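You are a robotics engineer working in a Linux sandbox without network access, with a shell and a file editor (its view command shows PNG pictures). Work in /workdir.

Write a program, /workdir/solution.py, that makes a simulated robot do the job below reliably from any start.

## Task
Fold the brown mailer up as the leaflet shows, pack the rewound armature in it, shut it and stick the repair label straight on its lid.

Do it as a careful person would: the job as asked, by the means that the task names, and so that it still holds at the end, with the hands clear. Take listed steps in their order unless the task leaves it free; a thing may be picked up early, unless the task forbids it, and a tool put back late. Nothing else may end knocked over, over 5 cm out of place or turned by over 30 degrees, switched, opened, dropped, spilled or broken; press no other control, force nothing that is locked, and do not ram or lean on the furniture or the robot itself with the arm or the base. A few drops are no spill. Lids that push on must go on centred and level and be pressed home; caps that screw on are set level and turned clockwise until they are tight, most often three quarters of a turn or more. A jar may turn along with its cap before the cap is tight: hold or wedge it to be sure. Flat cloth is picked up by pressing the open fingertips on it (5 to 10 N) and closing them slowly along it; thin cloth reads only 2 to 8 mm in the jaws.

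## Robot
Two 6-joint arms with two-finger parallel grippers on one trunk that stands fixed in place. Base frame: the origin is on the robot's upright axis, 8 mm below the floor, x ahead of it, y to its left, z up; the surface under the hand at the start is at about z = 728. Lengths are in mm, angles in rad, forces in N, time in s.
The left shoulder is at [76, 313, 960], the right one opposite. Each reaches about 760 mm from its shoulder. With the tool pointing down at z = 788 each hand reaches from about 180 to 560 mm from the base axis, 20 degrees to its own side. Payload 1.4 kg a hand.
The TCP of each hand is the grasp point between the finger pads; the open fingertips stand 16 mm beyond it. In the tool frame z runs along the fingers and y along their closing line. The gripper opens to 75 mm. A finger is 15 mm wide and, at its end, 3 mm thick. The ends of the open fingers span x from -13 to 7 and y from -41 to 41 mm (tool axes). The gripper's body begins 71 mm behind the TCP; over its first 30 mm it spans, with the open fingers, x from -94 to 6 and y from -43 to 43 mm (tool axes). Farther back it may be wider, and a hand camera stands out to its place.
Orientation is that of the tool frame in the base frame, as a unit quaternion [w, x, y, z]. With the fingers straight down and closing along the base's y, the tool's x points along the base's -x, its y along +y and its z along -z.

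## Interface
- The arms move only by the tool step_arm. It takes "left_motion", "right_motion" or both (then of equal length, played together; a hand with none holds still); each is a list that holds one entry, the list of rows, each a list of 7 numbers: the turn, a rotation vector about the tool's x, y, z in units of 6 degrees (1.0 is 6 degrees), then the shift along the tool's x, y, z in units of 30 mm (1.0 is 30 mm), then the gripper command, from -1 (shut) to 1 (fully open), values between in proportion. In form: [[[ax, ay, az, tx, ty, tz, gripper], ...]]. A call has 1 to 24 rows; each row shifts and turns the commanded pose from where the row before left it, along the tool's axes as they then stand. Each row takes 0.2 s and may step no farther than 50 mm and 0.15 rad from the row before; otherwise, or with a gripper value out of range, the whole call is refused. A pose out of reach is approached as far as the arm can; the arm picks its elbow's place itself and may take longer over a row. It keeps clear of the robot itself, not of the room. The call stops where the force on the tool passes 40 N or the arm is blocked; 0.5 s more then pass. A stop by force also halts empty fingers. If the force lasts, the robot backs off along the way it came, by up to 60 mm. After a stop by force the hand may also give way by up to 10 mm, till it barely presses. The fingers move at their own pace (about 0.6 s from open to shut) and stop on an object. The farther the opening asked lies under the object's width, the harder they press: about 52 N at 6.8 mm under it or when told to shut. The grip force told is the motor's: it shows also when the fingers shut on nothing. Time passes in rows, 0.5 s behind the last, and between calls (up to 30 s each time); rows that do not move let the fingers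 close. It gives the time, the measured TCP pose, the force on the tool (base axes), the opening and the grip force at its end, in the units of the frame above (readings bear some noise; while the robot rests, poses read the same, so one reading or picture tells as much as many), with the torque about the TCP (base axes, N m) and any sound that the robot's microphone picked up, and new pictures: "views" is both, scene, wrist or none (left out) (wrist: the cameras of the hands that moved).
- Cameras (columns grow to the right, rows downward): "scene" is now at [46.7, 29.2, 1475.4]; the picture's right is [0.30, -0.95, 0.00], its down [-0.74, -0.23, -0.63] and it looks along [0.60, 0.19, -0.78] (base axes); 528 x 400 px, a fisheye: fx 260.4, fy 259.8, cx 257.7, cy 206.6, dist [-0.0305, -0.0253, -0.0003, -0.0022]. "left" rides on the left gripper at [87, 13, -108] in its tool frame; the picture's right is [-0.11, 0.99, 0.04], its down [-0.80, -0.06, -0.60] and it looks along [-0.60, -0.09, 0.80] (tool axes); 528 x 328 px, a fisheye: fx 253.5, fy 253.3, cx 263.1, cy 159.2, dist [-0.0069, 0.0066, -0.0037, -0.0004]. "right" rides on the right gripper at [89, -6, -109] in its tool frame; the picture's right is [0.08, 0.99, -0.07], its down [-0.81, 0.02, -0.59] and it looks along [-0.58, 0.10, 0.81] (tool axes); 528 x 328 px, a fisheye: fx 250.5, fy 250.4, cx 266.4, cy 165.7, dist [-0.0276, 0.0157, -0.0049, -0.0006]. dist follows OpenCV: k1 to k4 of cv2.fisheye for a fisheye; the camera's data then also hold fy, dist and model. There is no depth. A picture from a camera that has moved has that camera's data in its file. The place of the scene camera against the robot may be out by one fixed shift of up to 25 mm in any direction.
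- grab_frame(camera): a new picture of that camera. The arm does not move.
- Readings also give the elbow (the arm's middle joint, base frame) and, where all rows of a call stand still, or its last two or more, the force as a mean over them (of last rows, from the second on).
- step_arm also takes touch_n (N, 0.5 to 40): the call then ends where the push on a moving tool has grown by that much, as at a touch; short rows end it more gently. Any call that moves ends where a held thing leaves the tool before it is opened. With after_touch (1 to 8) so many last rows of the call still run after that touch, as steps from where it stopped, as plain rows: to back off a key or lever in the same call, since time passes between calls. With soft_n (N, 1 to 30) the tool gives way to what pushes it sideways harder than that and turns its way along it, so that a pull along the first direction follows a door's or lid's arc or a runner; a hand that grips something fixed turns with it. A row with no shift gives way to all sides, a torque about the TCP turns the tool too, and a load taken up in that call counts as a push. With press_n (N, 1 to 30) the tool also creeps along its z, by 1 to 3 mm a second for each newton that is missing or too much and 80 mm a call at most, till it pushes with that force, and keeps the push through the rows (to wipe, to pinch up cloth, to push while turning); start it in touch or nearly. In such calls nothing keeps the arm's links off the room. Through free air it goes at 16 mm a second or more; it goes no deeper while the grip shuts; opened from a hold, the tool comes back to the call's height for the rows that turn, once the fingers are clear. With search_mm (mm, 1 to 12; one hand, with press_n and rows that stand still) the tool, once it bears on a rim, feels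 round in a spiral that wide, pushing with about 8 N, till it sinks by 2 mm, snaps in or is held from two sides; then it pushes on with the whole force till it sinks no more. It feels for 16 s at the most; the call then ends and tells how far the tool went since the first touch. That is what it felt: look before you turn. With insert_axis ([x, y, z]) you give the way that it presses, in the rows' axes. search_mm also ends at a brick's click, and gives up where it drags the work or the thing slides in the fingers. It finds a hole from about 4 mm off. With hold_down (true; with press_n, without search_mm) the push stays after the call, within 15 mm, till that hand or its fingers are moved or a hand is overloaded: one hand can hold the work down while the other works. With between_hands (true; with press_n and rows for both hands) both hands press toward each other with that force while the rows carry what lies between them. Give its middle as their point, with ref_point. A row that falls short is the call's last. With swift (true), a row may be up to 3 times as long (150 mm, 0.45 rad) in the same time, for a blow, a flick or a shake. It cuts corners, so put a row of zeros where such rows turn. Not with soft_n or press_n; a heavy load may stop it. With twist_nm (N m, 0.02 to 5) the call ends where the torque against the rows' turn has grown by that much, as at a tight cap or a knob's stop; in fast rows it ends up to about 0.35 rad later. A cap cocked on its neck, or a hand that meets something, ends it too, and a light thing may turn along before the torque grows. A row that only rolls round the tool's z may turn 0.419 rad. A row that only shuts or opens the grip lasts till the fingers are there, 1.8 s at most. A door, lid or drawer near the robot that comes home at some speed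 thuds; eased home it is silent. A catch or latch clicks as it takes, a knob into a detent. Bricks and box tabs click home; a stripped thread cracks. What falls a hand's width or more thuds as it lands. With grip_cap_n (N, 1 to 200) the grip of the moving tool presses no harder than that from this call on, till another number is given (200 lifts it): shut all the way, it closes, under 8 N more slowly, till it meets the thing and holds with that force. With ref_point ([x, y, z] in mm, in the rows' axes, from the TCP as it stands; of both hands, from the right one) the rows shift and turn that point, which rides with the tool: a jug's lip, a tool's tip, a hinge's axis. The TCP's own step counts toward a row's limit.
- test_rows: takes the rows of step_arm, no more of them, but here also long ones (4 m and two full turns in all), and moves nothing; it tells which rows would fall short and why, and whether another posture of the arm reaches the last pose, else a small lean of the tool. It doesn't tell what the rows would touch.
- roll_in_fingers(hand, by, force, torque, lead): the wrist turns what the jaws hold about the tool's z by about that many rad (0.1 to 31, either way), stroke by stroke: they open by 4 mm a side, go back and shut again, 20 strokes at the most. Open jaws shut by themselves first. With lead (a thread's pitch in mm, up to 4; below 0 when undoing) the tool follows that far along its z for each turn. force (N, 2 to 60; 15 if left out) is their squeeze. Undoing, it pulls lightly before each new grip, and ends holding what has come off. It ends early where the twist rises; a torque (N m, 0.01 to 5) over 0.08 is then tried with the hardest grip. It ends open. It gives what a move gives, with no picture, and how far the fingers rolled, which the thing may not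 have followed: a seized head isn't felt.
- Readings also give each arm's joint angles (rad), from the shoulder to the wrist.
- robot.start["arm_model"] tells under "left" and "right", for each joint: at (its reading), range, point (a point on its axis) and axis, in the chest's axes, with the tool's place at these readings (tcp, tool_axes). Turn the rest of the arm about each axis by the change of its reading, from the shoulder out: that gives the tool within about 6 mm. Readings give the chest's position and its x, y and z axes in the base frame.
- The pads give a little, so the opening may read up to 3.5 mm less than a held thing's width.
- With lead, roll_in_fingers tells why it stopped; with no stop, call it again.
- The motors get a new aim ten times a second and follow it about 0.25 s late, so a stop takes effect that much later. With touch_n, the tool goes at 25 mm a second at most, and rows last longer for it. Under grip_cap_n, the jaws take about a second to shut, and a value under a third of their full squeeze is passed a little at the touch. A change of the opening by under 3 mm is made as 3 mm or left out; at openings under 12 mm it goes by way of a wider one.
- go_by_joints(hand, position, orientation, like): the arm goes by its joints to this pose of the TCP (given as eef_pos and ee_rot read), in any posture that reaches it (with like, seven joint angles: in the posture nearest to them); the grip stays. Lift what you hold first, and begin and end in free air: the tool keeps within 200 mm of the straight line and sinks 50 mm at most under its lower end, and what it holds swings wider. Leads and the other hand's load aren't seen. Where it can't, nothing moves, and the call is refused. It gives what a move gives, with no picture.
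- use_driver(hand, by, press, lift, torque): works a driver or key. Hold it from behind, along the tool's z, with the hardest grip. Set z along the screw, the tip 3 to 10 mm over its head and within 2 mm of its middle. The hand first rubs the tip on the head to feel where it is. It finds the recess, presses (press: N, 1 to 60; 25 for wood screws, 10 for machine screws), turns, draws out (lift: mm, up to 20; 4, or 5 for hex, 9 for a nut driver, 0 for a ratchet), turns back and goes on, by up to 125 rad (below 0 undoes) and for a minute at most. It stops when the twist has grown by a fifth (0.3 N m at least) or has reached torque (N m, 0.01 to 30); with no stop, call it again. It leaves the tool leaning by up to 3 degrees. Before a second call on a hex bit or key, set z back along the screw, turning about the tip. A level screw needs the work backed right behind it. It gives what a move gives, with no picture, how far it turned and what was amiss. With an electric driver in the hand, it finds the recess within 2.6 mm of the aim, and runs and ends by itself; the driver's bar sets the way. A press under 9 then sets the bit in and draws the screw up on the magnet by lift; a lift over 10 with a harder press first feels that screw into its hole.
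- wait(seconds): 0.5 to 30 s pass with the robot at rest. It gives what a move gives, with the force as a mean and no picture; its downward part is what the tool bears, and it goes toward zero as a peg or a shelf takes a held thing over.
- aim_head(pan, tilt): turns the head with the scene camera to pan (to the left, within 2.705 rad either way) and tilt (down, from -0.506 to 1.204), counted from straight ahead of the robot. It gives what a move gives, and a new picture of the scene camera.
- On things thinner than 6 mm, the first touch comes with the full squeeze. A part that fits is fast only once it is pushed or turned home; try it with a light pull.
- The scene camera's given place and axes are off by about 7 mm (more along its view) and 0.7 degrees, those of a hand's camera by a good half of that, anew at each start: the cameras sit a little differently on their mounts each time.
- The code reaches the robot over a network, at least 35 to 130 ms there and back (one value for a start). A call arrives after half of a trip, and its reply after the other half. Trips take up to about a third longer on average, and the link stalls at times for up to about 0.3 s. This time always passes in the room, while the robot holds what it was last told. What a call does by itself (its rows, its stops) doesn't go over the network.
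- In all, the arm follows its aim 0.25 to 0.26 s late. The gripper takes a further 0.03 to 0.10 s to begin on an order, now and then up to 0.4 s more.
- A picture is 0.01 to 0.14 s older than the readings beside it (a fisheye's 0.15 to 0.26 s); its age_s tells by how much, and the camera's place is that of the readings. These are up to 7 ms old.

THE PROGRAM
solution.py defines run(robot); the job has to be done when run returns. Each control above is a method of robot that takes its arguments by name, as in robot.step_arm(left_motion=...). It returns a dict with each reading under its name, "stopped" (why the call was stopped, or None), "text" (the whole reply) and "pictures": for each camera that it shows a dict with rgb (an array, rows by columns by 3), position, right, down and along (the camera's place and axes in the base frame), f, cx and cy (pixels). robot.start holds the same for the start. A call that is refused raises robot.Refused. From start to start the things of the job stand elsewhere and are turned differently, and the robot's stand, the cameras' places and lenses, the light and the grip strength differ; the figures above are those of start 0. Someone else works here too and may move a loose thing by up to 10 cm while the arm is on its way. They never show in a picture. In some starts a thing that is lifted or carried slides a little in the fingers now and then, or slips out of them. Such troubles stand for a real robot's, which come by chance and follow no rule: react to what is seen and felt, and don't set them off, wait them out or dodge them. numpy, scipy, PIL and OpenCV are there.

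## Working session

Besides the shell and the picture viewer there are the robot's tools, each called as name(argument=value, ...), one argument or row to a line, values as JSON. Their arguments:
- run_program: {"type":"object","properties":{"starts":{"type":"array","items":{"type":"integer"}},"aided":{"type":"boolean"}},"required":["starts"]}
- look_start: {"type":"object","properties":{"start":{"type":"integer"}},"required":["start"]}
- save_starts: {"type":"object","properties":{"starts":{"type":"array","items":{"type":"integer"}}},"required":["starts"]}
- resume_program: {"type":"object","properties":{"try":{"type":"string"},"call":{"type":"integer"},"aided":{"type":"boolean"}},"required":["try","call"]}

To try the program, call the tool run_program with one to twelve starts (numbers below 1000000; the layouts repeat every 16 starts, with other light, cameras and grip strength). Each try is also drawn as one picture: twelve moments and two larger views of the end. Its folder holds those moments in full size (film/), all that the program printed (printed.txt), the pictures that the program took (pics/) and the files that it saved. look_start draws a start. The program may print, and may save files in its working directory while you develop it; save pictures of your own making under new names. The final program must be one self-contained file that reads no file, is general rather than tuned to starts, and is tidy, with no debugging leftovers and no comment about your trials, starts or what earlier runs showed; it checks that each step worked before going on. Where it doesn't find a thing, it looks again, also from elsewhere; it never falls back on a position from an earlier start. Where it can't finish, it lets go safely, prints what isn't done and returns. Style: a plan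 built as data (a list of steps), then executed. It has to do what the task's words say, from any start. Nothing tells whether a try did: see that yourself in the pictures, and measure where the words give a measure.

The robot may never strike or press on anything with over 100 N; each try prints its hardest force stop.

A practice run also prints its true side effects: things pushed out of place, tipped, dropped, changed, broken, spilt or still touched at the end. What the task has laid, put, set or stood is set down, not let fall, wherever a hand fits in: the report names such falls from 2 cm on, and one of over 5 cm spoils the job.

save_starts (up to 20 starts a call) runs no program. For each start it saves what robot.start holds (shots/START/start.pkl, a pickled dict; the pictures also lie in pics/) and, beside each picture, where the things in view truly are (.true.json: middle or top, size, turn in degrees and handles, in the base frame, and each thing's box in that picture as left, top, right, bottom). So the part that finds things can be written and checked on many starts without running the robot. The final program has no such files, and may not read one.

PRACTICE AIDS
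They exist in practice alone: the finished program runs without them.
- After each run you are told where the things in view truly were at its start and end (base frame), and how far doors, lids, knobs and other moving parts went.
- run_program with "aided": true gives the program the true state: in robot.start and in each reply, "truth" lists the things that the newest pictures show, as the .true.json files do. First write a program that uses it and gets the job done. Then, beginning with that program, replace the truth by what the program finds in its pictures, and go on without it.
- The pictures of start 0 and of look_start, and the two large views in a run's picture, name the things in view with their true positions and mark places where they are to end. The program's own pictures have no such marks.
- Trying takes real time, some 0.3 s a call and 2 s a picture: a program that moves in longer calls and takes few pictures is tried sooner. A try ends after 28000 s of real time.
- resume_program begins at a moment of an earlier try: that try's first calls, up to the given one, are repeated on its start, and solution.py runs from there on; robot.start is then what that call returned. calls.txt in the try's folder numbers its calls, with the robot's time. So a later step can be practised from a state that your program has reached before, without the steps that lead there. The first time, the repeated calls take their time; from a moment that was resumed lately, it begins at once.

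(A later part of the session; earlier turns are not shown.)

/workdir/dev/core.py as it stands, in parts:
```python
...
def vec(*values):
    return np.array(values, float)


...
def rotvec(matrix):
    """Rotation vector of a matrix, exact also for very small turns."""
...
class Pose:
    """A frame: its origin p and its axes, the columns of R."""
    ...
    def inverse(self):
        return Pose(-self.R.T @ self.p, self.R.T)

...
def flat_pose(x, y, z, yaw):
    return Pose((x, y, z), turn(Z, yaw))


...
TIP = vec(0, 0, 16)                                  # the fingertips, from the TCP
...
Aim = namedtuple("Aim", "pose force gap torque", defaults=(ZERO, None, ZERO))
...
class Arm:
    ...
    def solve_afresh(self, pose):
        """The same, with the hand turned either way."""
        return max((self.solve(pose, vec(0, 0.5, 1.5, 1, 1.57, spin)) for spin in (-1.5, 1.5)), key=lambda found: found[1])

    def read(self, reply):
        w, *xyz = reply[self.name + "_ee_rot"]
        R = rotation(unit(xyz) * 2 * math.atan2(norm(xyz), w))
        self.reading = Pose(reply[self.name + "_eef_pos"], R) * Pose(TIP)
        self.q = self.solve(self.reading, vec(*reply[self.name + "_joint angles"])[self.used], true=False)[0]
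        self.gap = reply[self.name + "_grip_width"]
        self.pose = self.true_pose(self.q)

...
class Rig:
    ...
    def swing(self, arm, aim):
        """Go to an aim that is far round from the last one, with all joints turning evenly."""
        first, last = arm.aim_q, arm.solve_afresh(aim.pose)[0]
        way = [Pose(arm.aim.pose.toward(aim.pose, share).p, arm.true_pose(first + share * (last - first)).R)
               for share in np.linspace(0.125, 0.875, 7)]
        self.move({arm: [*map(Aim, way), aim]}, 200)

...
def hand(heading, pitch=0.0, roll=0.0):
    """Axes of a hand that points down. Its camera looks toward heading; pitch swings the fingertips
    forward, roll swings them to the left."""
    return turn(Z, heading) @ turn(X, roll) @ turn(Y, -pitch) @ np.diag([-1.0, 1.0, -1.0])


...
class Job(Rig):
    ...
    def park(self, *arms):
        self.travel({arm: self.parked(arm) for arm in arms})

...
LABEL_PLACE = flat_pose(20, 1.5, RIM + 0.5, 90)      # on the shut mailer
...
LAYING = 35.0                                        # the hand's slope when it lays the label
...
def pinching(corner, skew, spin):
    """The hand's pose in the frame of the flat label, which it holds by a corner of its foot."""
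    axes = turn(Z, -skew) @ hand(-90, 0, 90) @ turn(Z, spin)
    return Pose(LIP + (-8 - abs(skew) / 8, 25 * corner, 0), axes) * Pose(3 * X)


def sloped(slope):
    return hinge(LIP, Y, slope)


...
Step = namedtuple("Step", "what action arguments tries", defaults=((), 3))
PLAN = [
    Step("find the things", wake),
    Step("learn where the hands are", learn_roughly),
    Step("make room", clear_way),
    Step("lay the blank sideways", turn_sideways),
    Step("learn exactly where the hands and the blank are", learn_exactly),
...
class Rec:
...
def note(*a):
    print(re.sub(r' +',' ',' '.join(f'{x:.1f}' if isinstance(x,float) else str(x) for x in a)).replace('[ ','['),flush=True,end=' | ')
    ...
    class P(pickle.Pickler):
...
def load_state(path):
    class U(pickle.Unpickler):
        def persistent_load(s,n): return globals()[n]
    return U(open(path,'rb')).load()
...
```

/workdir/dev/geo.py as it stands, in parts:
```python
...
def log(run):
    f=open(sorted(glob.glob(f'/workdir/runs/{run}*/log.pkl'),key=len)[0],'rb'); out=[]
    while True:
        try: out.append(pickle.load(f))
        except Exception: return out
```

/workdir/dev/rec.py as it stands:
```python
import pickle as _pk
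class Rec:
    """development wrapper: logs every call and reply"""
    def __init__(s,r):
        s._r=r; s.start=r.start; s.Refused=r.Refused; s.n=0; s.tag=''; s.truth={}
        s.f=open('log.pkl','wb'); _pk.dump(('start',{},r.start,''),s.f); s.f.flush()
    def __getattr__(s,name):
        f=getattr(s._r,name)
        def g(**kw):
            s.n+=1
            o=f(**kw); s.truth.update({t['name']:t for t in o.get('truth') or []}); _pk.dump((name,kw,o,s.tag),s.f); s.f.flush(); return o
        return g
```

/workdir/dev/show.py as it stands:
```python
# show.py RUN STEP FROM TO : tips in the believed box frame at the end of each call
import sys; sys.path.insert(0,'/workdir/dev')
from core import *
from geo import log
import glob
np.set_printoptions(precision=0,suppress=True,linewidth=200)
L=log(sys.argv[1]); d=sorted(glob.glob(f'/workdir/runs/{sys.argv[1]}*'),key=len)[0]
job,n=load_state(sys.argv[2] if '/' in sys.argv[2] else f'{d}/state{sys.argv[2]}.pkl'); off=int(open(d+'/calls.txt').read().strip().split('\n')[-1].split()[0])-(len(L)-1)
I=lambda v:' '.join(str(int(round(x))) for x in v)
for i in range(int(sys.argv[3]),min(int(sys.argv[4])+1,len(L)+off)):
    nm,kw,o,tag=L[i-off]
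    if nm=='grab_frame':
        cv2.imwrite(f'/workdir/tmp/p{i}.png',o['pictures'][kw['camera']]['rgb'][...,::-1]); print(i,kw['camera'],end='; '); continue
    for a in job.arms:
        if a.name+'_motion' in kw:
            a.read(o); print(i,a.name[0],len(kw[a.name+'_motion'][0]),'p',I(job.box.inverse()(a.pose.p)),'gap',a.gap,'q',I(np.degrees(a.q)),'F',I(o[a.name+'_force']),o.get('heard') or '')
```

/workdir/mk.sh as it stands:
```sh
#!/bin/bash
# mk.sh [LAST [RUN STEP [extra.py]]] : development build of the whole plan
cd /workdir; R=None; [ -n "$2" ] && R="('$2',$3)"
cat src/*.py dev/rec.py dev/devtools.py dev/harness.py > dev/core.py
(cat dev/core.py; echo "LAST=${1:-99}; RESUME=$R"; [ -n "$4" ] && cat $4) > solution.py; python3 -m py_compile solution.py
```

run_program(
  starts=[2,0,3,7,10,15],
  aided=true,
)

```text
start 2: the program ran to its end; ended at 802 s after 521 calls; force stops 1, the hardest at 40 N; side effects: none; picture: runs/103_start2/film.png
truly, at the start (base frame, mm): brown mailer middle [406.0, 101.0, 727.0], turned -117.0 degrees; rewound armature middle [595.0, 276.0, 743.0], turned 64.0 degrees; brown mailer inside top [410.0, 99.0, 728.0], turned -117.0 degrees; repair label middle [546.0, -177.0, 801.0], turned -86.0 degrees; brown mailer left front ear middle [392.0, 237.0, 727.0], turned to -0.0 degrees (shut 90.0, open 0.0); brown mailer left inner wall middle [494.0, 272.0, 727.0], turned to -0.0 degrees (shut 90.0, open 0.0); brown mailer left wall top middle [480.0, 244.0, 727.0], turned to -0.0 degrees (shut 90.0, open 0.0); brown mailer right inner wall middle [318.0, -71.0, 727.0], turned to -0.0 degrees (shut 90.0, open 0.0); brown mailer left outer wall middle [465.0, 215.0, 727.0], turned to -0.0 degrees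 (shut 90.0, open 0.0)
truly, at the end (base frame, mm): brown mailer middle [368.0, 82.0, 727.0], turned -87.0 degrees; repair label middle [545.0, -180.0, 801.0], turned -84.0 degrees; brown mailer left wall top middle [364.0, 178.0, 786.0], turned to 94.7 degrees (shut 90.0, open 0.0); brown mailer left outer wall middle [364.0, 181.0, 756.0], turned to 89.5 degrees (shut 90.0, open 0.0); brown mailer left lid wing middle [366.0, 169.0, 762.0], turned to 92.2 degrees (shut 90.0, open 0.0); brown mailer left inner wall middle [364.0, 174.0, 757.0], turned to 84.6 degrees (shut 90.0, open 0.0); brown mailer lid middle [368.0, 82.0, 784.0], turned to 91.5 degrees (shut 90.0, open 0.0); brown mailer front wall middle [321.0, 80.0, 756.0], turned to 89.1 degrees (shut 90.0, open 0.0); brown mailer tuck flap middle [324.0, 80.0, 755.0], turned to 88.1 degrees (shut 90.0, open 0.0); brown mailer back wall middle [414.0, 84.0, 756.0], turned to 91.3 degrees (shut 90.0, open 0.0); brown mailer right wall top middle [372.0, -13.0, 786.0], turned to 85.6 degrees (shut 90.0, open 0.0); brown mailer right outer wall middle [372.0, -16.0, 756.0], turned to 89.5 degrees (shut 90.0, open 0.0); brown mailer right inner wall middle [372.0, -9.0, 758.0], turned to 93.7 degrees (shut 90.0, open 0.0); label feeder middle [595.0, -175.0, 763.0], turned -84.0 degrees
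truly, parts that move: brown mailer left front ear turns from 90 (shut) to 0 (open) degrees: -0 at the start, -16.6 to 167.2 on the way, 89.4 at the end; brown mailer left inner wall turns from 90 (shut) to 0 (open) degrees: -0 at the start, -0.7 to 105 on the way, 84.6 at the end; brown mailer left wall top turns from 90 (shut) to 0 (open) degrees: -0 at the start, -1.4 to 98.7 on the way, 94.7 at the end; brown mailer right inner wall turns from 90 (shut) to 0 (open) degrees: -0 at the start, -0 to 106.8 on the way, 93.7 at the end; brown mailer left outer wall turns from 90 (shut) to 0 (open) degrees: -0 at the start, -1.7 to 90.4 on the way, 89.5 at the end; brown mailer front wall turns from 90 (shut) to 0 (open) degrees: 0 at the start, -0.1 to 144 on the way, 89.1 at the end; brown mailer back wall turns from 90 (shut) to 0 (open) degrees: -0 at the start, -0 to 145.8 on the way, 91.3 at the end; brown mailer left back ear turns from 90 (shut) to 0 (open) degrees: 0 at the start, -22.2 to 151.4 on the way, 89.4 at the end

start 0: the program ran to its end; ended at 778 s after 517 calls; force stops 0; side effects: post label is still touched; picture: runs/103_start0/film.png
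truly, at the start (base frame, mm): brown mailer middle [391.0, 82.0, 729.0], turned 83.0 degrees; rewound armature middle [510.0, 301.0, 746.0], turned -170.0 degrees; brown mailer inside top [387.0, 83.0, 731.0], turned 83.0 degrees; repair label middle [393.0, -305.0, 803.0], turned -73.0 degrees; brown mailer left wall top middle [370.0, -77.0, 729.0], turned to -0.0 degrees (shut 90.0, open 0.0); brown mailer left inner wall middle [366.0, -109.0, 729.0], turned to -0.0 degrees (shut 90.0, open 0.0); brown mailer left outer wall middle [374.0, -44.0, 729.0], turned to -0.0 degrees (shut 90.0, open 0.0); brown mailer left back ear middle [302.0, -22.0, 729.0], turned to 0.0 degrees (shut 90.0, open 0.0); brown mailer left lid wing middle [228.0, -6.0, 729.0], turned to 0.0 degrees (shut 90.0, open 0.0); brown mailer left front ear middle [450.0, -41.0, 729.0], turned to -0.0 degrees (shut 90.0, open 0.0); brown mailer back wall middle [315.0, 92.0, 729.0], turned to -0.0 degrees (shut 90.0, open 0.0); brown mailer lid middle [241.0, 102.0, 729.0], turned to -0.0 degrees (shut 90.0, open 0.0); label feeder middle [441.0, -290.0, 765.0], turned -73.0 degrees; brown mailer front wall middle [466.0, 73.0, 729.0], turned to -0.0 degrees (shut 90.0, open 0.0); brown mailer tuck flap middle [171.0, 111.0, 729.0], turned to -0.0 degrees (shut 90.0, open 0.0); brown mailer right back ear middle [331.0, 206.0, 729.0], turned to 0.0 degrees (shut 90.0, open 0.0)
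truly, at the end (base frame, mm): brown mailer middle [405.0, 133.0, 729.0], turned -87.0 degrees; repair label middle [350.0, -327.0, 883.0], turned -164.0 degrees; brown mailer left wall top middle [399.0, 228.0, 788.0], turned to 94.7 degrees (shut 90.0, open 0.0); brown mailer left outer wall middle [399.0, 232.0, 759.0], turned to 89.6 degrees (shut 90.0, open 0.0); brown mailer left lid wing middle [402.0, 220.0, 765.0], turned to 89.7 degrees (shut 90.0, open 0.0); brown mailer left inner wall middle [400.0, 225.0, 759.0], turned to 84.5 degrees (shut 90.0, open 0.0); label feeder middle [434.0, -291.0, 765.0], turned -73.0 degrees; brown mailer lid middle [406.0, 133.0, 786.0], turned to 91.3 degrees (shut 90.0, open 0.0); brown mailer front wall middle [358.0, 130.0, 759.0], turned to 89.2 degrees (shut 90.0, open 0.0); brown mailer back wall middle [451.0, 136.0, 759.0], turned to 91.2 degrees (shut 90.0, open 0.0); brown mailer right wall top middle [411.0, 38.0, 788.0], turned to 94.2 degrees (shut 90.0, open 0.0); brown mailer right inner wall middle [411.0, 42.0, 759.0], turned to 85.1 degrees (shut 90.0, open 0.0); brown mailer right outer wall middle [411.0, 35.0, 759.0], turned to 89.6 degrees (shut 90.0, open 0.0); winding wire reel middle [641.0, -589.0, 765.0], turned -173.0 degrees
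truly, parts that move: brown mailer left wall top turns from 90 (shut) to 0 (open) degrees: -0 at the start, -1.5 to 98.6 on the way, 94.7 at the end; brown mailer left inner wall turns from 90 (shut) to 0 (open) degrees: -0 at the start, -1.5 to 105.3 on the way, 84.5 at the end; brown mailer left outer wall turns from 90 (shut) to 0 (open) degrees: -0 at the start, -0 to 90.4 on the way, 89.6 at the end; brown mailer left back ear turns from 90 (shut) to 0 (open) degrees: 0 at the start, -20.1 to 150.1 on the way, 89.4 at the end; brown mailer left lid wing turns from 90 (shut) to 0 (open) degrees: 0 at the start, -2 to 172 on the way, 89.7 at the end; brown mailer left front ear turns from 90 (shut) to 0 (open) degrees: -0 at the start, -17.4 to 170.4 on the way, 89.4 at the end; brown mailer back wall turns from 90 (shut) to 0 (open) degrees: -0 at the start, -0 to 145.1 on the way, 91.2 at the end; brown mailer lid turns from 90 (shut) to 0 (open) degrees: -0 at the start, -3.1 to 91.5 on the way, 91.3 at the end

start 3: the program ran to its end; ended at 857 s after 563 calls; force stops 0; side effects: none; picture: runs/103_start3/film.png
truly, at the start (base frame, mm): brown mailer middle [380.0, 21.0, 729.0], turned 110.0 degrees; rewound armature middle [446.0, 264.0, 746.0], turned 77.0 degrees; brown mailer inside top [377.0, 19.0, 731.0], turned 110.0 degrees; repair label middle [336.0, -315.0, 803.0], turned -94.0 degrees; brown mailer left back ear middle [351.0, -113.0, 729.0], turned to 0.0 degrees (shut 90.0, open 0.0); brown mailer left lid wing middle [277.0, -133.0, 729.0], turned to 0.0 degrees (shut 90.0, open 0.0); brown mailer back wall middle [309.0, -6.0, 729.0], turned to -0.0 degrees (shut 90.0, open 0.0); brown mailer lid middle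 [239.0, -31.0, 729.0], turned to -0.0 degrees (shut 90.0, open 0.0); brown mailer left outer wall middle [425.0, -99.0, 729.0], turned to -0.0 degrees (shut 90.0, open 0.0); brown mailer left wall top middle [436.0, -130.0, 729.0], turned to -0.0 degrees (shut 90.0, open 0.0); brown mailer left inner wall middle [447.0, -160.0, 729.0], turned to -0.0 degrees (shut 90.0, open 0.0); brown mailer tuck flap middle [173.0, -56.0, 729.0], turned to -0.0 degrees (shut 90.0, open 0.0); brown mailer left front ear middle [490.0, -61.0, 729.0], turned to -0.0 degrees (shut 90.0, open 0.0); brown mailer right outer wall middle [336.0, 141.0, 729.0], turned to -0.0 degrees (shut 90.0, open 0.0); brown mailer right wall top middle [325.0, 172.0, 729.0], turned to -0.0 degrees (shut 90.0, open 0.0); label feeder middle [386.0, -318.0, 765.0], turned -94.0 degrees
truly, at the end (base frame, mm): repair label middle [410.0, 77.0, 788.0], turned -84.0 degrees; brown mailer front wall middle [359.0, 96.0, 758.0], turned to 89.1 degrees (shut 90.0, open 0.0); brown mailer tuck flap middle [362.0, 96.0, 758.0], turned to 88.1 degrees (shut 90.0, open 0.0); brown mailer lid middle [406.0, 99.0, 786.0], turned to 91.5 degrees (shut 90.0, open 0.0); brown mailer left wall top middle [400.0, 194.0, 788.0], turned to 94.7 degrees (shut 90.0, open 0.0); brown mailer left lid wing middle [402.0, 185.0, 765.0], turned to 92.3 degrees (shut 90.0, open 0.0); brown mailer left inner wall middle [400.0, 190.0, 759.0], turned to 84.6 degrees (shut 90.0, open 0.0); brown mailer left outer wall middle [400.0, 197.0, 759.0], turned to 89.6 degrees (shut 90.0, open 0.0); brown mailer right wall top middle [412.0, 4.0, 788.0], turned to 94.1 degrees (shut 90.0, open 0.0); brown mailer back wall middle [452.0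, 102.0, 759.0], turned to 91.3 degrees (shut 90.0, open 0.0); brown mailer right inner wall middle [412.0, 7.0, 759.0], turned to 85.2 degrees (shut 90.0, open 0.0); brown mailer right outer wall middle [412.0, 0.0, 759.0], turned to 89.6 degrees (shut 90.0, open 0.0); leaflet middle [693.0, 132.0, 860.0], turned -77.0 degrees
truly, parts that move: brown mailer left back ear turns from 90 (shut) to 0 (open) degrees: 0 at the start, -22.4 to 154.5 on the way, 89.4 at the end; brown mailer left lid wing turns from 90 (shut) to 0 (open) degrees: 0 at the start, -1.4 to 172 on the way, 92.3 at the end; brown mailer back wall turns from 90 (shut) to 0 (open) degrees: -0 at the start, -0 to 145.9 on the way, 91.3 at the end; brown mailer lid turns from 90 (shut) to 0 (open) degrees: -0 at the start, -1.6 to 91.5 on the way, 91.5 at the end; brown mailer left outer wall turns from 90 (shut) to 0 (open) degrees: -0 at the start, -0 to 90.4 on the way, 89.6 at the end; brown mailer left wall top turns from 90 (shut) to 0 (open) degrees: -0 at the start, -1.5 to 98.3 on the way, 94.7 at the end; brown mailer left inner wall turns from 90 (shut) to 0 (open) degrees: -0 at the start, -0.5 to 110.8 on the way, 84.6 at the end; brown mailer tuck flap turns from 90 (shut) to 0 (open) degrees: -0 at the start, -1.5 to 131.6 on the way, 88.1 at the end

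start 7: the program ran to its end; ended at 822 s after 552 calls; force stops 0; side effects: none; picture: runs/103_start7/film.png
truly, at the start (base frame, mm): brown mailer middle [335.0, 4.0, 724.0], turned -75.0 degrees; rewound armature middle [213.0, 337.0, 741.0], turned 52.0 degrees; brown mailer inside top [339.0, 5.0, 726.0], turned -75.0 degrees; repair label middle [413.0, -435.0, 798.0], turned -54.0 degrees; brown mailer left back ear middle [378.0, 134.0, 724.0], turned to 0.0 degrees (shut 90.0, open 0.0); brown mailer left outer wall middle [302.0, 128.0, 724.0], turned to -0.0 degrees (shut 90.0, open 0.0); brown mailer left wall top middle [294.0, 160.0, 724.0], turned to -0.0 degrees (shut 90.0, open 0.0); brown mailer left lid wing middle [453.0, 147.0, 724.0], turned to 0.0 degrees (shut 90.0, open 0.0); brown mailer left inner wall middle [286.0, 191.0, 724.0], turned to -0.0 degrees (shut 90.0, open 0.0); brown mailer back wall middle [408.0, 24.0, 724.0], turned to -0.0 degrees (shut 90.0, open 0.0); brown mailer right inner wall middle [383.0, -182.0, 724.0], turned to -0.0 degrees (shut 90.0, open 0.0); brown mailer left front ear middle [234.0, 97.0, 724.0], turned to -0.0 degrees (shut 90.0, open 0.0); brown mailer right wall top middle [375.0, -151.0, 724.0], turned to -0.0 degrees (shut 90.0, open 0.0); brown mailer lid middle [480.0, 42.0, 724.0], turned to -0.0 degrees (shut 90.0, open 0.0); brown mailer right outer wall middle [367.0, -119.0, 724.0], turned to -0.0 degrees (shut 90.0, open 0.0); brown mailer right front ear middle [292.0, -126.0, 724.0], turned to -0.0 degrees (shut 90.0, open 0.0)
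truly, at the end (base frame, mm): brown mailer middle [382.0, -13.0, 724.0], turned -72.0 degrees; repair label middle [390.0, -35.0, 783.0], turned -74.0 degrees; label feeder middle [454.0, -406.0, 760.0], turned -54.0 degrees; brown mailer right wall top middle [411.0, -104.0, 784.0], turned to 87.0 degrees (shut 90.0, open 0.0); brown mailer left wall top middle [353.0, 77.0, 783.0], turned to 92.5 degrees (shut 90.0, open 0.0); brown mailer right outer wall middle [412.0, -107.0, 754.0], turned to 89.5 degrees (shut 90.0, open 0.0); brown mailer right inner wall middle [410.0, -100.0, 755.0], turned to 92.3 degrees (shut 90.0, open 0.0); brown mailer left outer wall middle [352.0, 81.0, 754.0], turned to 89.5 degrees (shut 90.0, open 0.0); brown mailer left inner wall middle [354.0, 74.0, 755.0], turned to 86.8 degrees (shut 90.0, open 0.0); brown mailer left lid wing middle [357.0, 70.0, 760.0], turned to 90.9 degrees (shut 90.0, open 0.0); brown mailer front wall middle [337.0, -27.0, 754.0], turned to 89.1 degrees (shut 90.0, open 0.0); brown mailer lid middle [382.0, -13.0, 781.0], turned to 91.5 degrees (shut 90.0, open 0.0); brown mailer back wall middle [426.0, 1.0, 754.0], turned to 91.3 degrees (shut 90.0, open 0.0)
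truly, parts that move: brown mailer left back ear turns from 90 (shut) to 0 (open) degrees: 0 at the start, -23.4 to 151.5 on the way, 89.4 at the end; brown mailer left outer wall turns from 90 (shut) to 0 (open) degrees: -0 at the start, -0 to 90.4 on the way, 89.5 at the end; brown mailer left wall top turns from 90 (shut) to 0 (open) degrees: -0 at the start, -1.5 to 98.9 on the way, 92.5 at the end; brown mailer left lid wing turns from 90 (shut) to 0 (open) degrees: 0 at the start, -0.6 to 172 on the way, 90.9 at the end; brown mailer left inner wall turns from 90 (shut) to 0 (open) degrees: -0 at the start, -0.3 to 106.9 on the way, 86.8 at the end; brown mailer back wall turns from 90 (shut) to 0 (open) degrees: -0 at the start, -0 to 146.2 on the way, 91.3 at the end; brown mailer right inner wall turns from 90 (shut) to 0 (open) degrees: -0 at the start, -0 to 106.7 on the way, 92.3 at the end; brown mailer left front ear turns from 90 (shut) to 0 (open) degrees: -0 at the start, -19.1 to 165.9 on the way, 89.5 at the end

start 10: the program ran to its end; ended at 220 s after 140 calls; force stops 0; side effects: post box back is still touched; picture: runs/103_start10/film.png
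truly, at the start (base frame, mm): brown mailer middle [393.0, 54.0, 731.0], turned 175.0 degrees; rewound armature middle [394.0, 345.0, 748.0], turned 145.0 degrees; brown mailer inside top [393.0, 50.0, 733.0], turned 175.0 degrees; repair label middle [414.0, -255.0, 805.0], turned -122.0 degrees; brown mailer lid middle [380.0, -96.0, 731.0], turned to -0.0 degrees (shut 90.0, open 0.0); brown mailer right lid wing middle [272.0, -85.0, 731.0], turned to 0.0 degrees (shut 90.0, open 0.0); brown mailer tuck flap middle [373.0, -166.0, 731.0], turned to -0.0 degrees (shut 90.0, open 0.0); brown mailer back wall middle [386.0, -22.0, 731.0], turned to -0.0 degrees (shut 90.0, open 0.0); brown mailer right back ear middle [272.0, -9.0, 731.0], turned to 0.0 degrees (shut 90.0, open 0.0); brown mailer left lid wing middle [487.0, -105.0, 731.0], turned to 0.0 degrees (shut 90.0, open 0.0); brown mailer right outer wall middle [266.0, 66.0, 731.0], turned to -0.0 degrees (shut 90.0, open 0.0); brown mailer right front ear middle [286.0, 139.0, 731.0], turned to -0.0 degrees (shut 90.0, open 0.0); brown mailer left back ear middle [501.0, -31.0, 731.0], turned to 0.0 degrees (shut 90.0, open 0.0); label feeder middle [457.0, -281.0, 767.0], turned -122.0 degrees; brown mailer right wall top middle [233.0, 69.0, 731.0], turned to -0.0 degrees (shut 90.0, open 0.0); brown mailer front wall middle [400.0, 129.0, 731.0], turned to 0.0 degrees (shut 90.0, open 0.0)
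truly, at the end (base frame, mm): brown mailer middle [321.0, 104.0, 731.0], turned -13.0 degrees; rewound armature middle [372.0, 501.0, 748.0], turned -179.0 degrees; brown mailer inside top [322.0, 108.0, 733.0], turned -13.0 degrees; repair label middle [414.0, -255.0, 805.0], turned -122.0 degrees; brown mailer back wall middle [338.0, 178.0, 731.0], turned to 0.0 degrees (shut 90.0, open 0.0); brown mailer lid middle [354.0, 251.0, 731.0], turned to 0.1 degrees (shut 90.0, open 0.0); brown mailer right back ear middle [450.0, 152.0, 731.0], turned to 0.0 degrees (shut 90.0, open 0.0); brown mailer right lid wing middle [460.0, 227.0, 731.0], turned to 0.1 degrees (shut 90.0, open 0.0); brown mailer right outer wall middle [446.0, 76.0, 731.0], turned to 0.0 degrees (shut 90.0, open 0.0); brown mailer front wall middle [305.0, 30.0, 731.0], turned to 0.0 degrees (shut 90.0, open 0.0); brown mailer left back ear middle [226.0, 202.0, 731.0], turned to 0.0 degrees (shut 90.0, open 0.0); brown mailer tuck flap middle [370.0, 320.0, 731.0], turned to 0.0 degrees (shut 90.0, open 0.0); brown mailer left lid wing middle [249.0, 274.0, 731.0], turned to 0.1 degrees (shut 90.0, open 0.0); brown mailer right wall top middle [478.0, 69.0, 731.0], turned to 0.4 degrees (shut 90.0, open 0.0); brown mailer right front ear middle [417.0, 6.0, 731.0], turned to 0.0 degrees (shut 90.0, open 0.0); brown mailer left outer wall middle [197.0, 132.0, 731.0], turned to -0.0 degrees (shut 90.0, open 0.0)
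truly, parts that move: brown mailer lid turns from 90 (shut) to 0 (open) degrees: -0 at the start, -0 to 0.1 on the way, 0.1 at the end; brown mailer right lid wing turns from 90 (shut) to 0 (open) degrees: 0 at the start, 0 to 0.1 on the way, 0.1 at the end; brown mailer tuck flap turns from 90 (shut) to 0 (open) degrees: -0 at the start, -0 to 0.1 on the way, 0 at the end; brown mailer back wall turns from 90 (shut) to 0 (open) degrees: -0 at the start, -0 to -0 on the way, 0 at the end; brown mailer right back ear turns from 90 (shut) to 0 (open) degrees: 0 at the start, 0 to 0 on the way, 0 at the end; brown mailer left lid wing turns from 90 (shut) to 0 (open) degrees: 0 at the start, 0 to 0.1 on the way, 0.1 at the end; brown mailer right outer wall turns from 90 (shut) to 0 (open) degrees: -0 at the start, -0 to -0 on the way, 0 at the end; brown mailer right front ear turns from 90 (shut) to 0 (open) degrees: -0 at the start, -0 to 3.3 on the way, 0 at the end

start 15: the program ran to its end; ended at 794 s after 510 calls; force stops 0; side effects: none; picture: runs/103_start15/film.png
truly, at the start (base frame, mm): brown mailer middle [441.0, 135.0, 712.0], turned -78.0 degrees; rewound armature middle [536.0, 441.0, 728.0], turned 164.0 degrees; brown mailer inside top [445.0, 136.0, 713.0], turned -78.0 degrees; repair label middle [502.0, -206.0, 786.0], turned -64.0 degrees; brown mailer right front ear middle [392.0, 7.0, 712.0], turned to -0.0 degrees (shut 90.0, open 0.0); brown mailer front wall middle [367.0, 119.0, 712.0], turned to 0.0 degrees (shut 90.0, open 0.0); brown mailer right wall top middle [474.0, -23.0, 712.0], turned to -0.0 degrees (shut 90.0, open 0.0); brown mailer right outer wall middle [467.0, 9.0, 712.0], turned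 to -0.0 degrees (shut 90.0, open 0.0); brown mailer right inner wall middle [481.0, -54.0, 712.0], turned to -0.0 degrees (shut 90.0, open 0.0); brown mailer left inner wall middle [402.0, 323.0, 712.0], turned to -0.0 degrees (shut 90.0, open 0.0); label feeder middle [547.0, -184.0, 748.0], turned -64.0 degrees; brown mailer right back ear middle [538.0, 37.0, 712.0], turned to 0.0 degrees (shut 90.0, open 0.0); brown mailer left wall top middle [408.0, 292.0, 712.0], turned to -0.0 degrees (shut 90.0, open 0.0); brown mailer left front ear middle [345.0, 232.0, 712.0], turned to -0.0 degrees (shut 90.0, open 0.0); brown mailer left outer wall middle [415.0, 260.0, 712.0], turned to -0.0 degrees (shut 90.0, open 0.0); brown mailer back wall middle [516.0, 150.0, 712.0], turned to -0.0 degrees (shut 90.0, open 0.0)
truly, at the end (base frame, mm): brown mailer middle [380.0, 185.0, 712.0], turned -87.0 degrees; repair label middle [502.0, -206.0, 786.0], turned -64.0 degrees; brown mailer left wall top middle [375.0, 280.0, 771.0], turned to 91.4 degrees (shut 90.0, open 0.0); brown mailer left lid wing middle [376.0, 271.0, 751.0], turned to 93.2 degrees (shut 90.0, open 0.0); brown mailer left outer wall middle [375.0, 283.0, 741.0], turned to 89.5 degrees (shut 90.0, open 0.0); brown mailer left inner wall middle [376.0, 276.0, 742.0], turned to 87.9 degrees (shut 90.0, open 0.0); brown mailer lid middle [380.0, 185.0, 772.0], turned to 87.1 degrees (shut 90.0, open 0.0); brown mailer tuck flap middle [336.0, 183.0, 747.0], turned to 92.4 degrees (shut 90.0, open 0.0); brown mailer front wall middle [333.0, 183.0, 741.0], turned to 89.2 degrees (shut 90.0, open 0.0); brown mailer back wall middle [426.0, 187.0, 741.0], turned to 91.3 degrees (shut 90.0, open 0.0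); brown mailer right wall top middle [385.0, 90.0, 771.0], turned to 81.5 degrees (shut 90.0, open 0.0); brown mailer right lid wing middle [385.0, 98.0, 751.0], turned to 89.8 degrees (shut 90.0, open 0.0); brown mailer right inner wall middle [385.0, 94.0, 743.0], turned to 97.7 degrees (shut 90.0, open 0.0); brown mailer right outer wall middle [385.0, 87.0, 741.0], turned to 89.6 degrees (shut 90.0, open 0.0); label feeder middle [547.0, -184.0, 748.0], turned -64.0 degrees
truly, parts that move: brown mailer right front ear turns from 90 (shut) to 0 (open) degrees: -0 at the start, -15.4 to 163.1 on the way, 89.4 at the end; brown mailer front wall turns from 90 (shut) to 0 (open) degrees: 0 at the start, 0 to 143.7 on the way, 89.2 at the end; brown mailer right wall top turns from 90 (shut) to 0 (open) degrees: -0 at the start, -0 to 97.1 on the way, 81.5 at the end; brown mailer right outer wall turns from 90 (shut) to 0 (open) degrees: -0 at the start, -0.1 to 90.4 on the way, 89.6 at the end; brown mailer right inner wall turns from 90 (shut) to 0 (open) degrees: -0 at the start, -0 to 110.5 on the way, 97.7 at the end; brown mailer left inner wall turns from 90 (shut) to 0 (open) degrees: -0 at the start, -0 to 105.7 on the way, 87.9 at the end; brown mailer right back ear turns from 90 (shut) to 0 (open) degrees: 0 at the start, -16.1 to 147.5 on the way, 89.4 at the end; brown mailer left wall top turns from 90 (shut) to 0 (open) degrees: -0 at the start, -0 to 98.5 on the way, 91.4 at the end
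```

```bash
cd /workdir && ./sum.sh
```

```text
== 103_start0 last 517:18 slides 4 FB 86/86 86/74 ears 101/89/101/94 draws 2 95/94 wings 90/92/44 lid 92/88 {'label feeder': (493, 7)} STOP (right hand): the held thing left 461, 'latch_side')]  STOP (left hand): the held thing left t461, 'latch_side')]  STOP rightow 1 (row 1: the arm would me), (366, 'settle')]  STOP left w 4 (row 4: the arm would mee), (918, 'let_go')] 
     look tuck=88(113) | in hand [0. -1.6 9.2] [-1.5 -44.6 -3.2] 0.6 | lab.err [-1.4 -2.2 -1.5] 1.1 tilt 34 | STOPPED rightow 1 (row 1: the arm would meet the other arm; short by 7.0 mm and 0.017 rad) [(1955, 'align_label'), (366, 'settle')] | lay the label on the lid: it found no way there; nothing moved
== 103_start2 last 521:18 slides 5 FB 85/86 86/71 ears 99/90/101/91 draws 2 95/86 wings 92/94/40 lid 92/88 {'repair label': (244, 9)} NEAR push_ear:r0 NEAR bend_flap:r0 NEAR leave:r0 STOP (left hand): the force on the tool26, 'slide_blank')]  STOP (left hand): the held thing left t461, 'latch_side')] 
     look tuck=88(111) | in hand [-14.1 -2.8 -2.7] [6.7 -35. -5.9] 0.2 | lab.err [174.6 -237.7 -97.4] 8.3 tilt 0 | lay the label on the lid: the label is not in the hand
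== 103_start3 last 563:18 slides 4 FB 85/86 86/72 ears 102/92/102/91 draws 2 95/94 wings 92/92/44 lid 92/88 LAB [1.9 -2. 4.5] 2.6  {'label feeder': (503, 16)} STOP (left hand): the held thing left t461, 'latch_side')]  STOP rightow 3 (row 3: the arm would me1979, 'lay_label')]  STOP rightow 8 (row 8: the arm would me), (918, 'let_go')]  STOP rightow 4 (row 4: the arm would me), (918, 'let_go')] 
     look tuck=88(113) | in hand [3.7 3.8 -7.2] [3. 31.7 2.3] 0.9 | lab.err [0.1 -1.6 -1.5] 0.3 tilt 42 | in hand [-2.9 3.6 1.4] [0.7 0.2 0.7] 0.9 | lab.err [1.6 -3.8 -3.9] 0.3 tilt 42 | in hand [1.7 -2.4 -2.3] [-0.5 -0.3 -0.4] 0.9 | lab.err [-0. -1.7 -1.3] 0.1 tilt 42 | in hand [0.4 -0.9 1.2] [-0. -0.4 -0.2] 0.9 | lab.err [0.1 -1.8 -1.3] 0.2 tilt 41 | LAB [1.6 -2.5 5.5] 2.0 tilt 2 z [59.5 73.5] lid 91.4 | LAB [1.9 -2. 4.5] 2.6 tilt 3 z [58.5 72.5] lid 91.5 | STOPPED rightow 3 (row 3: the arm would meet the other arm; short by 20.0 mm and 0.0 rad) [(2028, 'perform'), (1979, 'lay_label')] | lay the label on the lid: an arm was stopped on its way
== 103_start7 last 552:19 slides 3 FB 86/87 86/71 ears 98/90/100/92 draws 2 93/86 wings 91/92/44 lid 92/88 LAB [-0.7 -3.3 -0.5] -1.5   NEAR bend_flap:r10 NEAR leave:r11
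== 103_start10 last 140:5 slides 5 FB - - ears - draws 0 - wings - lid - 
     look | CRASH ValueError('zero-size array to reduction operation minimum which has no identity') [('perform', 2028), ('raise_front', 1233), ('lift_front_edge', 1194), ('move', 314), ('_watch', 2185), ('room_for', 824)] | #140 5:raise_front (321, 104, -13) | 
== 103_start15 last 510:18 slides 3 FB 85/85 86/71 ears 102/80/97/87 draws 2 92/81 wings 93/93/45 lid 87/92  NEAR push_ear:r11 NEAR roll_side:r1 STOP (left hand): the held thing left t461, 'latch_side')] 
     look Rw=90(70) tuck=92(80) | in hand [-11. 12.1 5.5] [7.3 -40.8 -1. ] 0.3 | lab.err [94.4 -389.9 -62.8] 23.8 tilt 0 | lay the label on the lid: the label is not in the hand
```

```bash
cd /workdir && for s in 0 2 3 7 15; do grep "17:take" runs/103_start$s/out.txt | cut -c1-420; done; python3 dev/show.py 103_start2 18 478 500; python3 dev/show.py 103_start15 18 468 490
```

```text
label [388.7 -299.7 800.3] 17.1 0.80 1.00 | lab.err [0.8 -1.5 -0.5] 0.1 tilt 0 | pinch [21, 24, 26, 23, 17, -90, -87, 34, 26, 21] | 50 [400.7 139.4 720.4] -86.6 | peel [-10.2 -29.1 42.8] 0.3 | #494 17:take_label (405, 132, -86) err 2,-0,0 | 
label [543.3 -178.7 800.8] 5.8 0.69 1.00 | lab.err [0.8 0.8 -0.2] 0.5 tilt 0 | pinch [22, 25, 18, -81, -88, 23, 31, 34, 31, 22] | 50 [363.9 84.3 724.3] -87.1 | peel [-12.5 -28.8 41.2] 0.0 | #502 17:take_label (368, 81, -87) err 1,2,-0 | 
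label [330.7 -316. 802.2] -4.7 0.85 1.00 | lab.err [3.5 1.3 -1.7] 1.0 tilt 0 | pinch [22, 24, 24, 21, 6, 24, 29, 31, 31, 22] | 50 [401.2 98.8 721.9] -86.2 | peel [-22.1 25.2 34.6] 0.0 | #504 17:take_label (406, 97, -85) | 
label [427.3 -434.4 795.7] 36.1 0.91 1.00 | lab.err [-2.8 4.5 -1.2] -0.2 tilt 0 | pinch [-90, 27, 28, 25, 22, -90, -87, -85, -87, -90] | 50 [395. -10. 720.] -74.0 |  look tuck=89(106) | label [427.6 -435.2 796.6] 35.9 0.91 0.99 | lab.err [-2.6 5.3 -2.1] -0.0 tilt 0 | peel [-17.6 -17.2 7.7] 0.0 | peel [-11.3 -19. 37.7] 0.0 | #492 17:take_label (380, -13, -72) | 
label [497.6 -203.5 788.9] 26.6 0.87 1.00 | lab.err [2.5 4.2 -0.1] 0.2 tilt 0 | pinch [-84, -81, -79, -81, -84, -102, 15, 24, -81, -84] | 50 [369.9 189. 715.1] -87.2 | peel [-8.9 -28.9 42.5] 0.0 | #491 17:take_label (380, 185, -87) err -2,1,1 | 
478 scene; 479 l 15 p 11 -32 61 gap 57.0 q 37 20 126 13 69 -49 F 2 -1 6 
479 r 15 p 47 56 43 gap 0.0 q 25 55 87 14 43 35 F 1 0 -1 
481 right; 482 left; 483 scene; 484 l 8 p 8 -39 148 gap 57.0 q 37 9 116 35 69 -48 F -1 -1 -2 
485 l 12 p -150 -28 190 gap 57.0 q 6 -3 118 57 63 -81 F -2 0 -1 
485 r 12 p 190 81 82 gap 0.0 q 6 53 80 43 37 8 F 9 -2 -4 
486 l 10 p -195 12 150 gap 74.9 q -10 11 115 56 53 -99 F -5 -3 1 
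486 r 10 p 194 15 144 gap 74.9 q 18 22 102 47 53 -64 F 5 0 0 
487 scene; 488 left; 489 right; 490 l 11 p -248 -21 174 gap 74.9 q -4 8 110 58 88 -20 F -2 -1 -1 
490 r 11 p 413 -58 175 gap 74.9 q -5 13 105 64 88 -18 F 4 -1 0 
491 r 8 p 266 161 161 gap 74.9 q 14 55 41 72 87 0 F -8 -2 -1 
492 right; 493 r 16 p 300 165 174 gap 70.0 q 18 22 107 13 96 -79 F 2 1 -1 
494 r 2 p 300 163 119 gap 70.0 q 18 28 113 1 96 -79 F 1 0 2 
495 r 1 p 301 164 118 gap 70.0 q 17 28 113 1 96 -79 F -2 0 1 
496 r 1 p 300 167 120 gap 70.0 q 17 28 112 1 96 -79 F -2 0 -1 
497 r 3 p 299 167 87 gap 70.0 q 18 33 114 -5 96 -79 F 0 -1 4 
498 r 1 p 299 166 85 gap 70.0 q 18 33 114 -5 96 -79 F -4 -2 2 
499 r 1 p 300 166 85 gap 70.0 q 17 33 114 -5 96 -79 F 0 -1 1 
500 r 13 p 301 150 80 gap 0.0 q 18 32 119 -8 96 -79 F 2 2 -1 
469 right; 470 left; 471 scene; 472 l 8 p 8 -38 149 gap 57.0 q 17 7 121 43 65 -70 F 0 0 -2 
473 l 12 p -154 -30 189 gap 57.0 q -15 7 111 68 64 -105 F 0 0 0 
473 r 12 p 185 82 76 gap 0.0 q 22 56 78 22 44 24 F 3 2 -2 
474 l 10 p -198 8 149 gap 73.0 q -26 25 100 69 57 -116 F 0 -1 0 
474 r 10 p 191 16 142 gap 74.8 q 35 30 94 33 61 -51 F -4 -3 -1 
475 scene; 476 left; 477 right; 478 l 11 p -142 -33 172 gap 73.0 q -3 14 107 59 88 -20 F 0 0 0 
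478 r 11 p 513 -64 173 gap 74.8 q -2 10 111 55 91 -21 F -6 2 -2 
479 r 8 p 392 117 155 gap 74.8 q 14 56 42 76 91 -2 F -5 -2 -1 
480 right; 481 r 16 p 423 118 170 gap 70.0 q 11 10 127 1 81 -105 F 0 1 -2 
482 r 2 p 423 120 115 gap 70.0 q 11 18 132 -13 81 -105 F 0 0 3 
483 r 1 p 423 119 115 gap 70.0 q 11 18 132 -13 81 -105 F 2 1 -1 
484 r 1 p 425 118 114 gap 70.0 q 11 18 132 -13 81 -105 F 0 1 0 
485 r 1 p 424 118 115 gap 70.0 q 11 18 132 -13 81 -105 F 2 1 -1 
486 r 1 p 424 118 117 gap 70.0 q 11 18 132 -13 81 -105 F -2 1 0 
487 r 3 p 423 119 82 gap 70.0 q 11 25 133 -21 81 -105 F -1 0 2 
488 r 1 p 424 119 82 gap 70.0 q 11 25 133 -21 81 -105 F 0 1 0 
489 r 13 p 430 105 79 gap 0.0 q 10 23 137 -23 80 -105 F 2 0 -1 
490 r 12 p 428 112 116 gap 0.0 q 10 17 137 -18 80 -114 F 0 0 -1 
```

```bash
cd /workdir && cat > dev/lab.py <<'E'
# lab.py RUN STEP FROM TO : right fingertips and label, in the frame of the label as it truly lay
import sys; sys.path.insert(0,'/workdir/dev')
from core import *
from geo import log
import glob
L=log(sys.argv[1]); d=sorted(glob.glob(f'/workdir/runs/{sys.argv[1]}*'),key=len)[0]
job,n=load_state(f'{d}/state{sys.argv[2]}.pkl'); off=int(open(d+'/calls.txt').read().strip().split('\n')[-1].split()[0])-(len(L)-1); a=job.right
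I=lambda v:' '.join(str(int(round(x))) for x in v)
for i in range(int(sys.argv[3]),min(int(sys.argv[4])+1,len(L)+off)):
    nm,kw,o,tag=L[i-off]; T={t['name']:t for t in o['truth']}; t=T.get('repair label',{})
    if 'right_motion' in kw and len(kw['right_motion'][0])>1:
        a.read(o); P=job.label.inverse()*a.pose
        print(i,'tips',I(P.p),'gap',a.gap,'label',t and (I(t['centre']),t['foot_top_z'],t['tilt']),'feeder',I(T.get('label feeder',{}).get('centre',[])),T.get('label feeder',{}).get('tilt'))
E
for a in "2 493 502" "15 481 491" "0 485 494" "3 494 504" "7 483 492"; do set -- $a; echo == $1; python3 dev/lab.py 103_start$1 18 $2 $3; done
```

```text
== 2
493 tips -2 -28 98 gap 70.0 label ('545 -180 801', [800.0, 801.0], 0) feeder 595 -175 763 0
494 tips -4 -28 42 gap 70.0 label ('545 -180 801', [800.0, 801.0], 0) feeder 595 -175 763 0
497 tips 0 -28 10 gap 70.0 label ('545 -180 794', [787.0, 801.0], 0) feeder 595 -175 763 0
500 tips -17 -29 4 gap 0.0 label ('545 -180 801', [800.0, 801.0], 0) feeder 595 -175 763 0
501 tips -12 -29 41 gap 0.0 label ('545 -180 801', [800.0, 801.0], 0) feeder 595 -175 763 0
502 tips -14 -30 94 gap 0.0 label ('545 -180 801', [800.0, 801.0], 0) feeder 595 -175 763 0
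== 15
481 tips -1 -27 97 gap 70.0 label ('502 -206 786', [785.0, 786.0], 0) feeder 547 -184 748 0
482 tips 0 -27 42 gap 70.0 label ('502 -206 786', [785.0, 786.0], 0) feeder 547 -184 748 0
487 tips 0 -27 8 gap 70.0 label ('502 -205 778', [770.0, 786.0], 0) feeder 547 -184 748 0
489 tips -16 -28 5 gap 0.0 label ('502 -206 786', [785.0, 786.0], 0) feeder 547 -184 748 0
490 tips -9 -29 42 gap 0.0 label ('502 -206 786', [785.0, 786.0], 0) feeder 547 -184 748 0
491 tips -16 -27 95 gap 0.0 label ('502 -206 786', [785.0, 786.0], 0) feeder 547 -184 748 0
== 0
487 tips 0 -25 8 gap 69.9 label ('393 -305 804', [803.0, 804.0], 0) feeder 441 -290 765 0
492 tips -17 -27 6 gap 0.3 label ('393 -303 812', [803.0, 821.0], 0) feeder 441 -290 765 0
493 tips -10 -29 43 gap 0.3 label ('399 -304 842', [826.0, 859.0], 19) feeder 434 -291 765 0
494 tips -17 -27 96 gap 0.3 label ('394 -304 897', [884.0, 911.0], 19) feeder 434 -291 765 0
== 3
494 tips 13 1 85 gap 74.9 label ('336 -315 803', [803.0, 803.0], 0) feeder 386 -318 765 0
496 tips -2 24 102 gap 69.8 label ('336 -315 803', [803.0, 803.0], 0) feeder 386 -318 765 0
497 tips -2 24 47 gap 69.8 label ('336 -315 803', [803.0, 803.0], 0) feeder 386 -318 765 0
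499 tips -3 23 12 gap 69.8 label ('336 -315 798', [792.0, 803.0], 0) feeder 386 -318 765 0
502 tips -19 23 8 gap 0.0 label ('336 -315 812', [803.0, 821.0], 0) feeder 386 -318 765 0
503 tips -22 25 35 gap 0.0 label ('331 -310 825', [803.0, 848.0], 33) feeder 371 -311 765 0
504 tips -18 23 99 gap 0.0 label ('332 -313 883', [854.0, 911.0], 54) feeder 371 -311 765 0
== 7
484 tips -1 -21 7 gap 69.9 label ('413 -434 791', [784.0, 799.0], 0) feeder 454 -406 760 0
489 tips -17 -19 5 gap 0.0 label ('413 -433 807', [798.0, 816.0], 0) feeder 454 -406 760 0
490 tips -18 -17 8 gap 0.0 label ('413 -432 809', [798.0, 819.0], 0) feeder 454 -406 760 0
491 tips -11 -19 38 gap 0.0 label ('417 -434 824', [798.0, 851.0], 38) feeder 454 -406 760 0
492 tips -13 -19 95 gap 0.0 label ('415 -437 877', [848.0, 906.0], 54) feeder 454 -406 760 0
```

```bash
cd /workdir && cat > dev/probe2.py <<'E'
def probe(job):
    import pickle
    L,R=job.arms; job.park(L,R); rng=np.random.default_rng(1); out=[]
    def rows(arm,poses,gap):
        last=arm.command; o=[]
        for p in poses:
            s=Pose(TIP)*(last.inverse()*p)*Pose(-TIP); last=p
            o.append([float(v) for v in (*(rotvec(s.R)/math.radians(6)),*(s.p/30),gap/37.5-1)])
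        return [o]
    for spin in (0,180):
      for y in (0,130):
        for skew in (-20,1,20):
            P=flat_pose(400,y,job.level+50,-85)*LABEL_PLACE
            pose=P*sloped(LAYING)*pinching(1 if skew>0 else -1,skew,spin)
            if not R.solve_afresh(pose)[1]: continue
            try: job.swing(R,Aim(pose,gap=0))
            except Trouble: continue
            for k in range(45):
                ax=hand(rng.uniform(-125,-30),rng.uniform(0,35),rng.uniform(-30,10)); gap=rng.choice([0,75])
                goal=vec(rng.uniform(-90,0),rng.uniform(-60,70),rng.uniform(0,90))
                way=[P*Pose((70,130,110),ax),P*Pose((70,100,goal[2]),ax),P*Pose(goal,ax)]
                r=job.robot.test_rows(left_motion=rows(L,way,gap))
                out.append((R.command.p,R.command.R,R.q,[(w.p,w.R) for w in way],gap,r['text']))
    pickle.dump(out,open('/workdir/tmp/meet.pkl','wb')); note(len(out)); raise SystemExit
PLAN[17]=Step('probe',probe)
E
./mk.sh 99 103_start3 17 dev/probe2.py; grep -o "#[0-9]* 16:" runs/103_start3/out.txt
```

```text
#492 16:
```

resume_program(
  try="103_start3",
  call=492,
  aided=true,
)

```text
start 3: the program ran to its end; ended at 809 s after 277 calls; force stops 0; side effects: none; picture: runs/104_start3/film.png
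truly, at the start (base frame, mm): brown mailer middle [380.0, 21.0, 729.0], turned 110.0 degrees; rewound armature middle [446.0, 264.0, 746.0], turned 77.0 degrees; brown mailer inside top [377.0, 19.0, 731.0], turned 110.0 degrees; repair label middle [336.0, -315.0, 803.0], turned -94.0 degrees; brown mailer left back ear middle [351.0, -113.0, 729.0], turned to 0.0 degrees (shut 90.0, open 0.0); brown mailer left lid wing middle [277.0, -133.0, 729.0], turned to 0.0 degrees (shut 90.0, open 0.0); brown mailer back wall middle [309.0, -6.0, 729.0], turned to -0.0 degrees (shut 90.0, open 0.0); brown mailer lid middle [239.0, -31.0, 729.0], turned to -0.0 degrees (shut 90.0, open 0.0); brown mailer left outer wall middle [425.0, -99.0, 729.0], turned to -0.0 degrees (shut 90.0, open 0.0); brown mailer left wall top middle [436.0, -130.0, 729.0], turned to -0.0 degrees (shut 90.0, open 0.0); brown mailer left inner wall middle [447.0, -160.0, 729.0], turned to -0.0 degrees (shut 90.0, open 0.0); brown mailer tuck flap middle [173.0, -56.0, 729.0], turned to -0.0 degrees (shut 90.0, open 0.0); brown mailer left front ear middle [490.0, -61.0, 729.0], turned to -0.0 degrees (shut 90.0, open 0.0); brown mailer right outer wall middle [336.0, 141.0, 729.0], turned to -0.0 degrees (shut 90.0, open 0.0); brown mailer right wall top middle [325.0, 172.0, 729.0], turned to -0.0 degrees (shut 90.0, open 0.0); label feeder middle [386.0, -318.0, 765.0], turned -94.0 degrees
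truly, at the end (base frame, mm): brown mailer middle [406.0, 97.0, 729.0], turned -86.0 degrees; rewound armature middle [407.0, 96.0, 749.0], turned 93.0 degrees; brown mailer inside top [410.0, 97.0, 731.0], turned -86.0 degrees; repair label middle [336.0, -315.0, 803.0], turned -94.0 degrees; brown mailer lid middle [407.0, 97.0, 786.0], turned to 91.5 degrees (shut 90.0, open 0.0); brown mailer left wall top middle [400.0, 192.0, 788.0], turned to 94.7 degrees (shut 90.0, open 0.0); brown mailer front wall middle [359.0, 94.0, 758.0], turned to 89.1 degrees (shut 90.0, open 0.0); brown mailer tuck flap middle [362.0, 94.0, 758.0], turned to 88.1 degrees (shut 90.0, open 0.0); brown mailer left lid wing middle [402.0, 183.0, 765.0], turned to 92.3 degrees (shut 90.0, open 0.0); brown mailer left inner wall middle [400.0, 188.0, 759.0], turned to 84.6 degrees (shut 90.0, open 0.0); brown mailer left front ear middle [373.0, 190.0, 757.0], turned to 89.4 degrees (shut 90.0, open 0.0); brown mailer left outer wall middle [399.0, 195.0, 759.0], turned to 89.6 degrees (shut 90.0, open 0.0); brown mailer back wall middle [452.0, 100.0, 759.0], turned to 91.3 degrees (shut 90.0, open 0.0); brown mailer left back ear middle [425.0, 194.0, 757.0], turned to 89.4 degrees (shut 90.0, open 0.0); brown mailer right wall top middle [413.0, 2.0, 788.0], turned to 94.1 degrees (shut 90.0, open 0.0); brown mailer right lid wing middle [414.0, 11.0, 765.0], turned to 91.6 degrees (shut 90.0, open 0.0)
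truly, parts that move: brown mailer left back ear turns from 90 (shut) to 0 (open) degrees: 0 at the start, -22.4 to 154.5 on the way, 89.4 at the end; brown mailer left lid wing turns from 90 (shut) to 0 (open) degrees: 0 at the start, -1.4 to 172 on the way, 92.3 at the end; brown mailer back wall turns from 90 (shut) to 0 (open) degrees: -0 at the start, -0 to 145.9 on the way, 91.3 at the end; brown mailer lid turns from 90 (shut) to 0 (open) degrees: -0 at the start, -1.6 to 91.5 on the way, 91.5 at the end; brown mailer left outer wall turns from 90 (shut) to 0 (open) degrees: -0 at the start, -0 to 90.4 on the way, 89.6 at the end; brown mailer left wall top turns from 90 (shut) to 0 (open) degrees: -0 at the start, -1.5 to 98.3 on the way, 94.7 at the end; brown mailer left inner wall turns from 90 (shut) to 0 (open) degrees: -0 at the start, -0.5 to 110.8 on the way, 84.6 at the end; brown mailer tuck flap turns from 90 (shut) to 0 (open) degrees: -0 at the start, -1.3 to 131.6 on the way, 88.1 at the end
```

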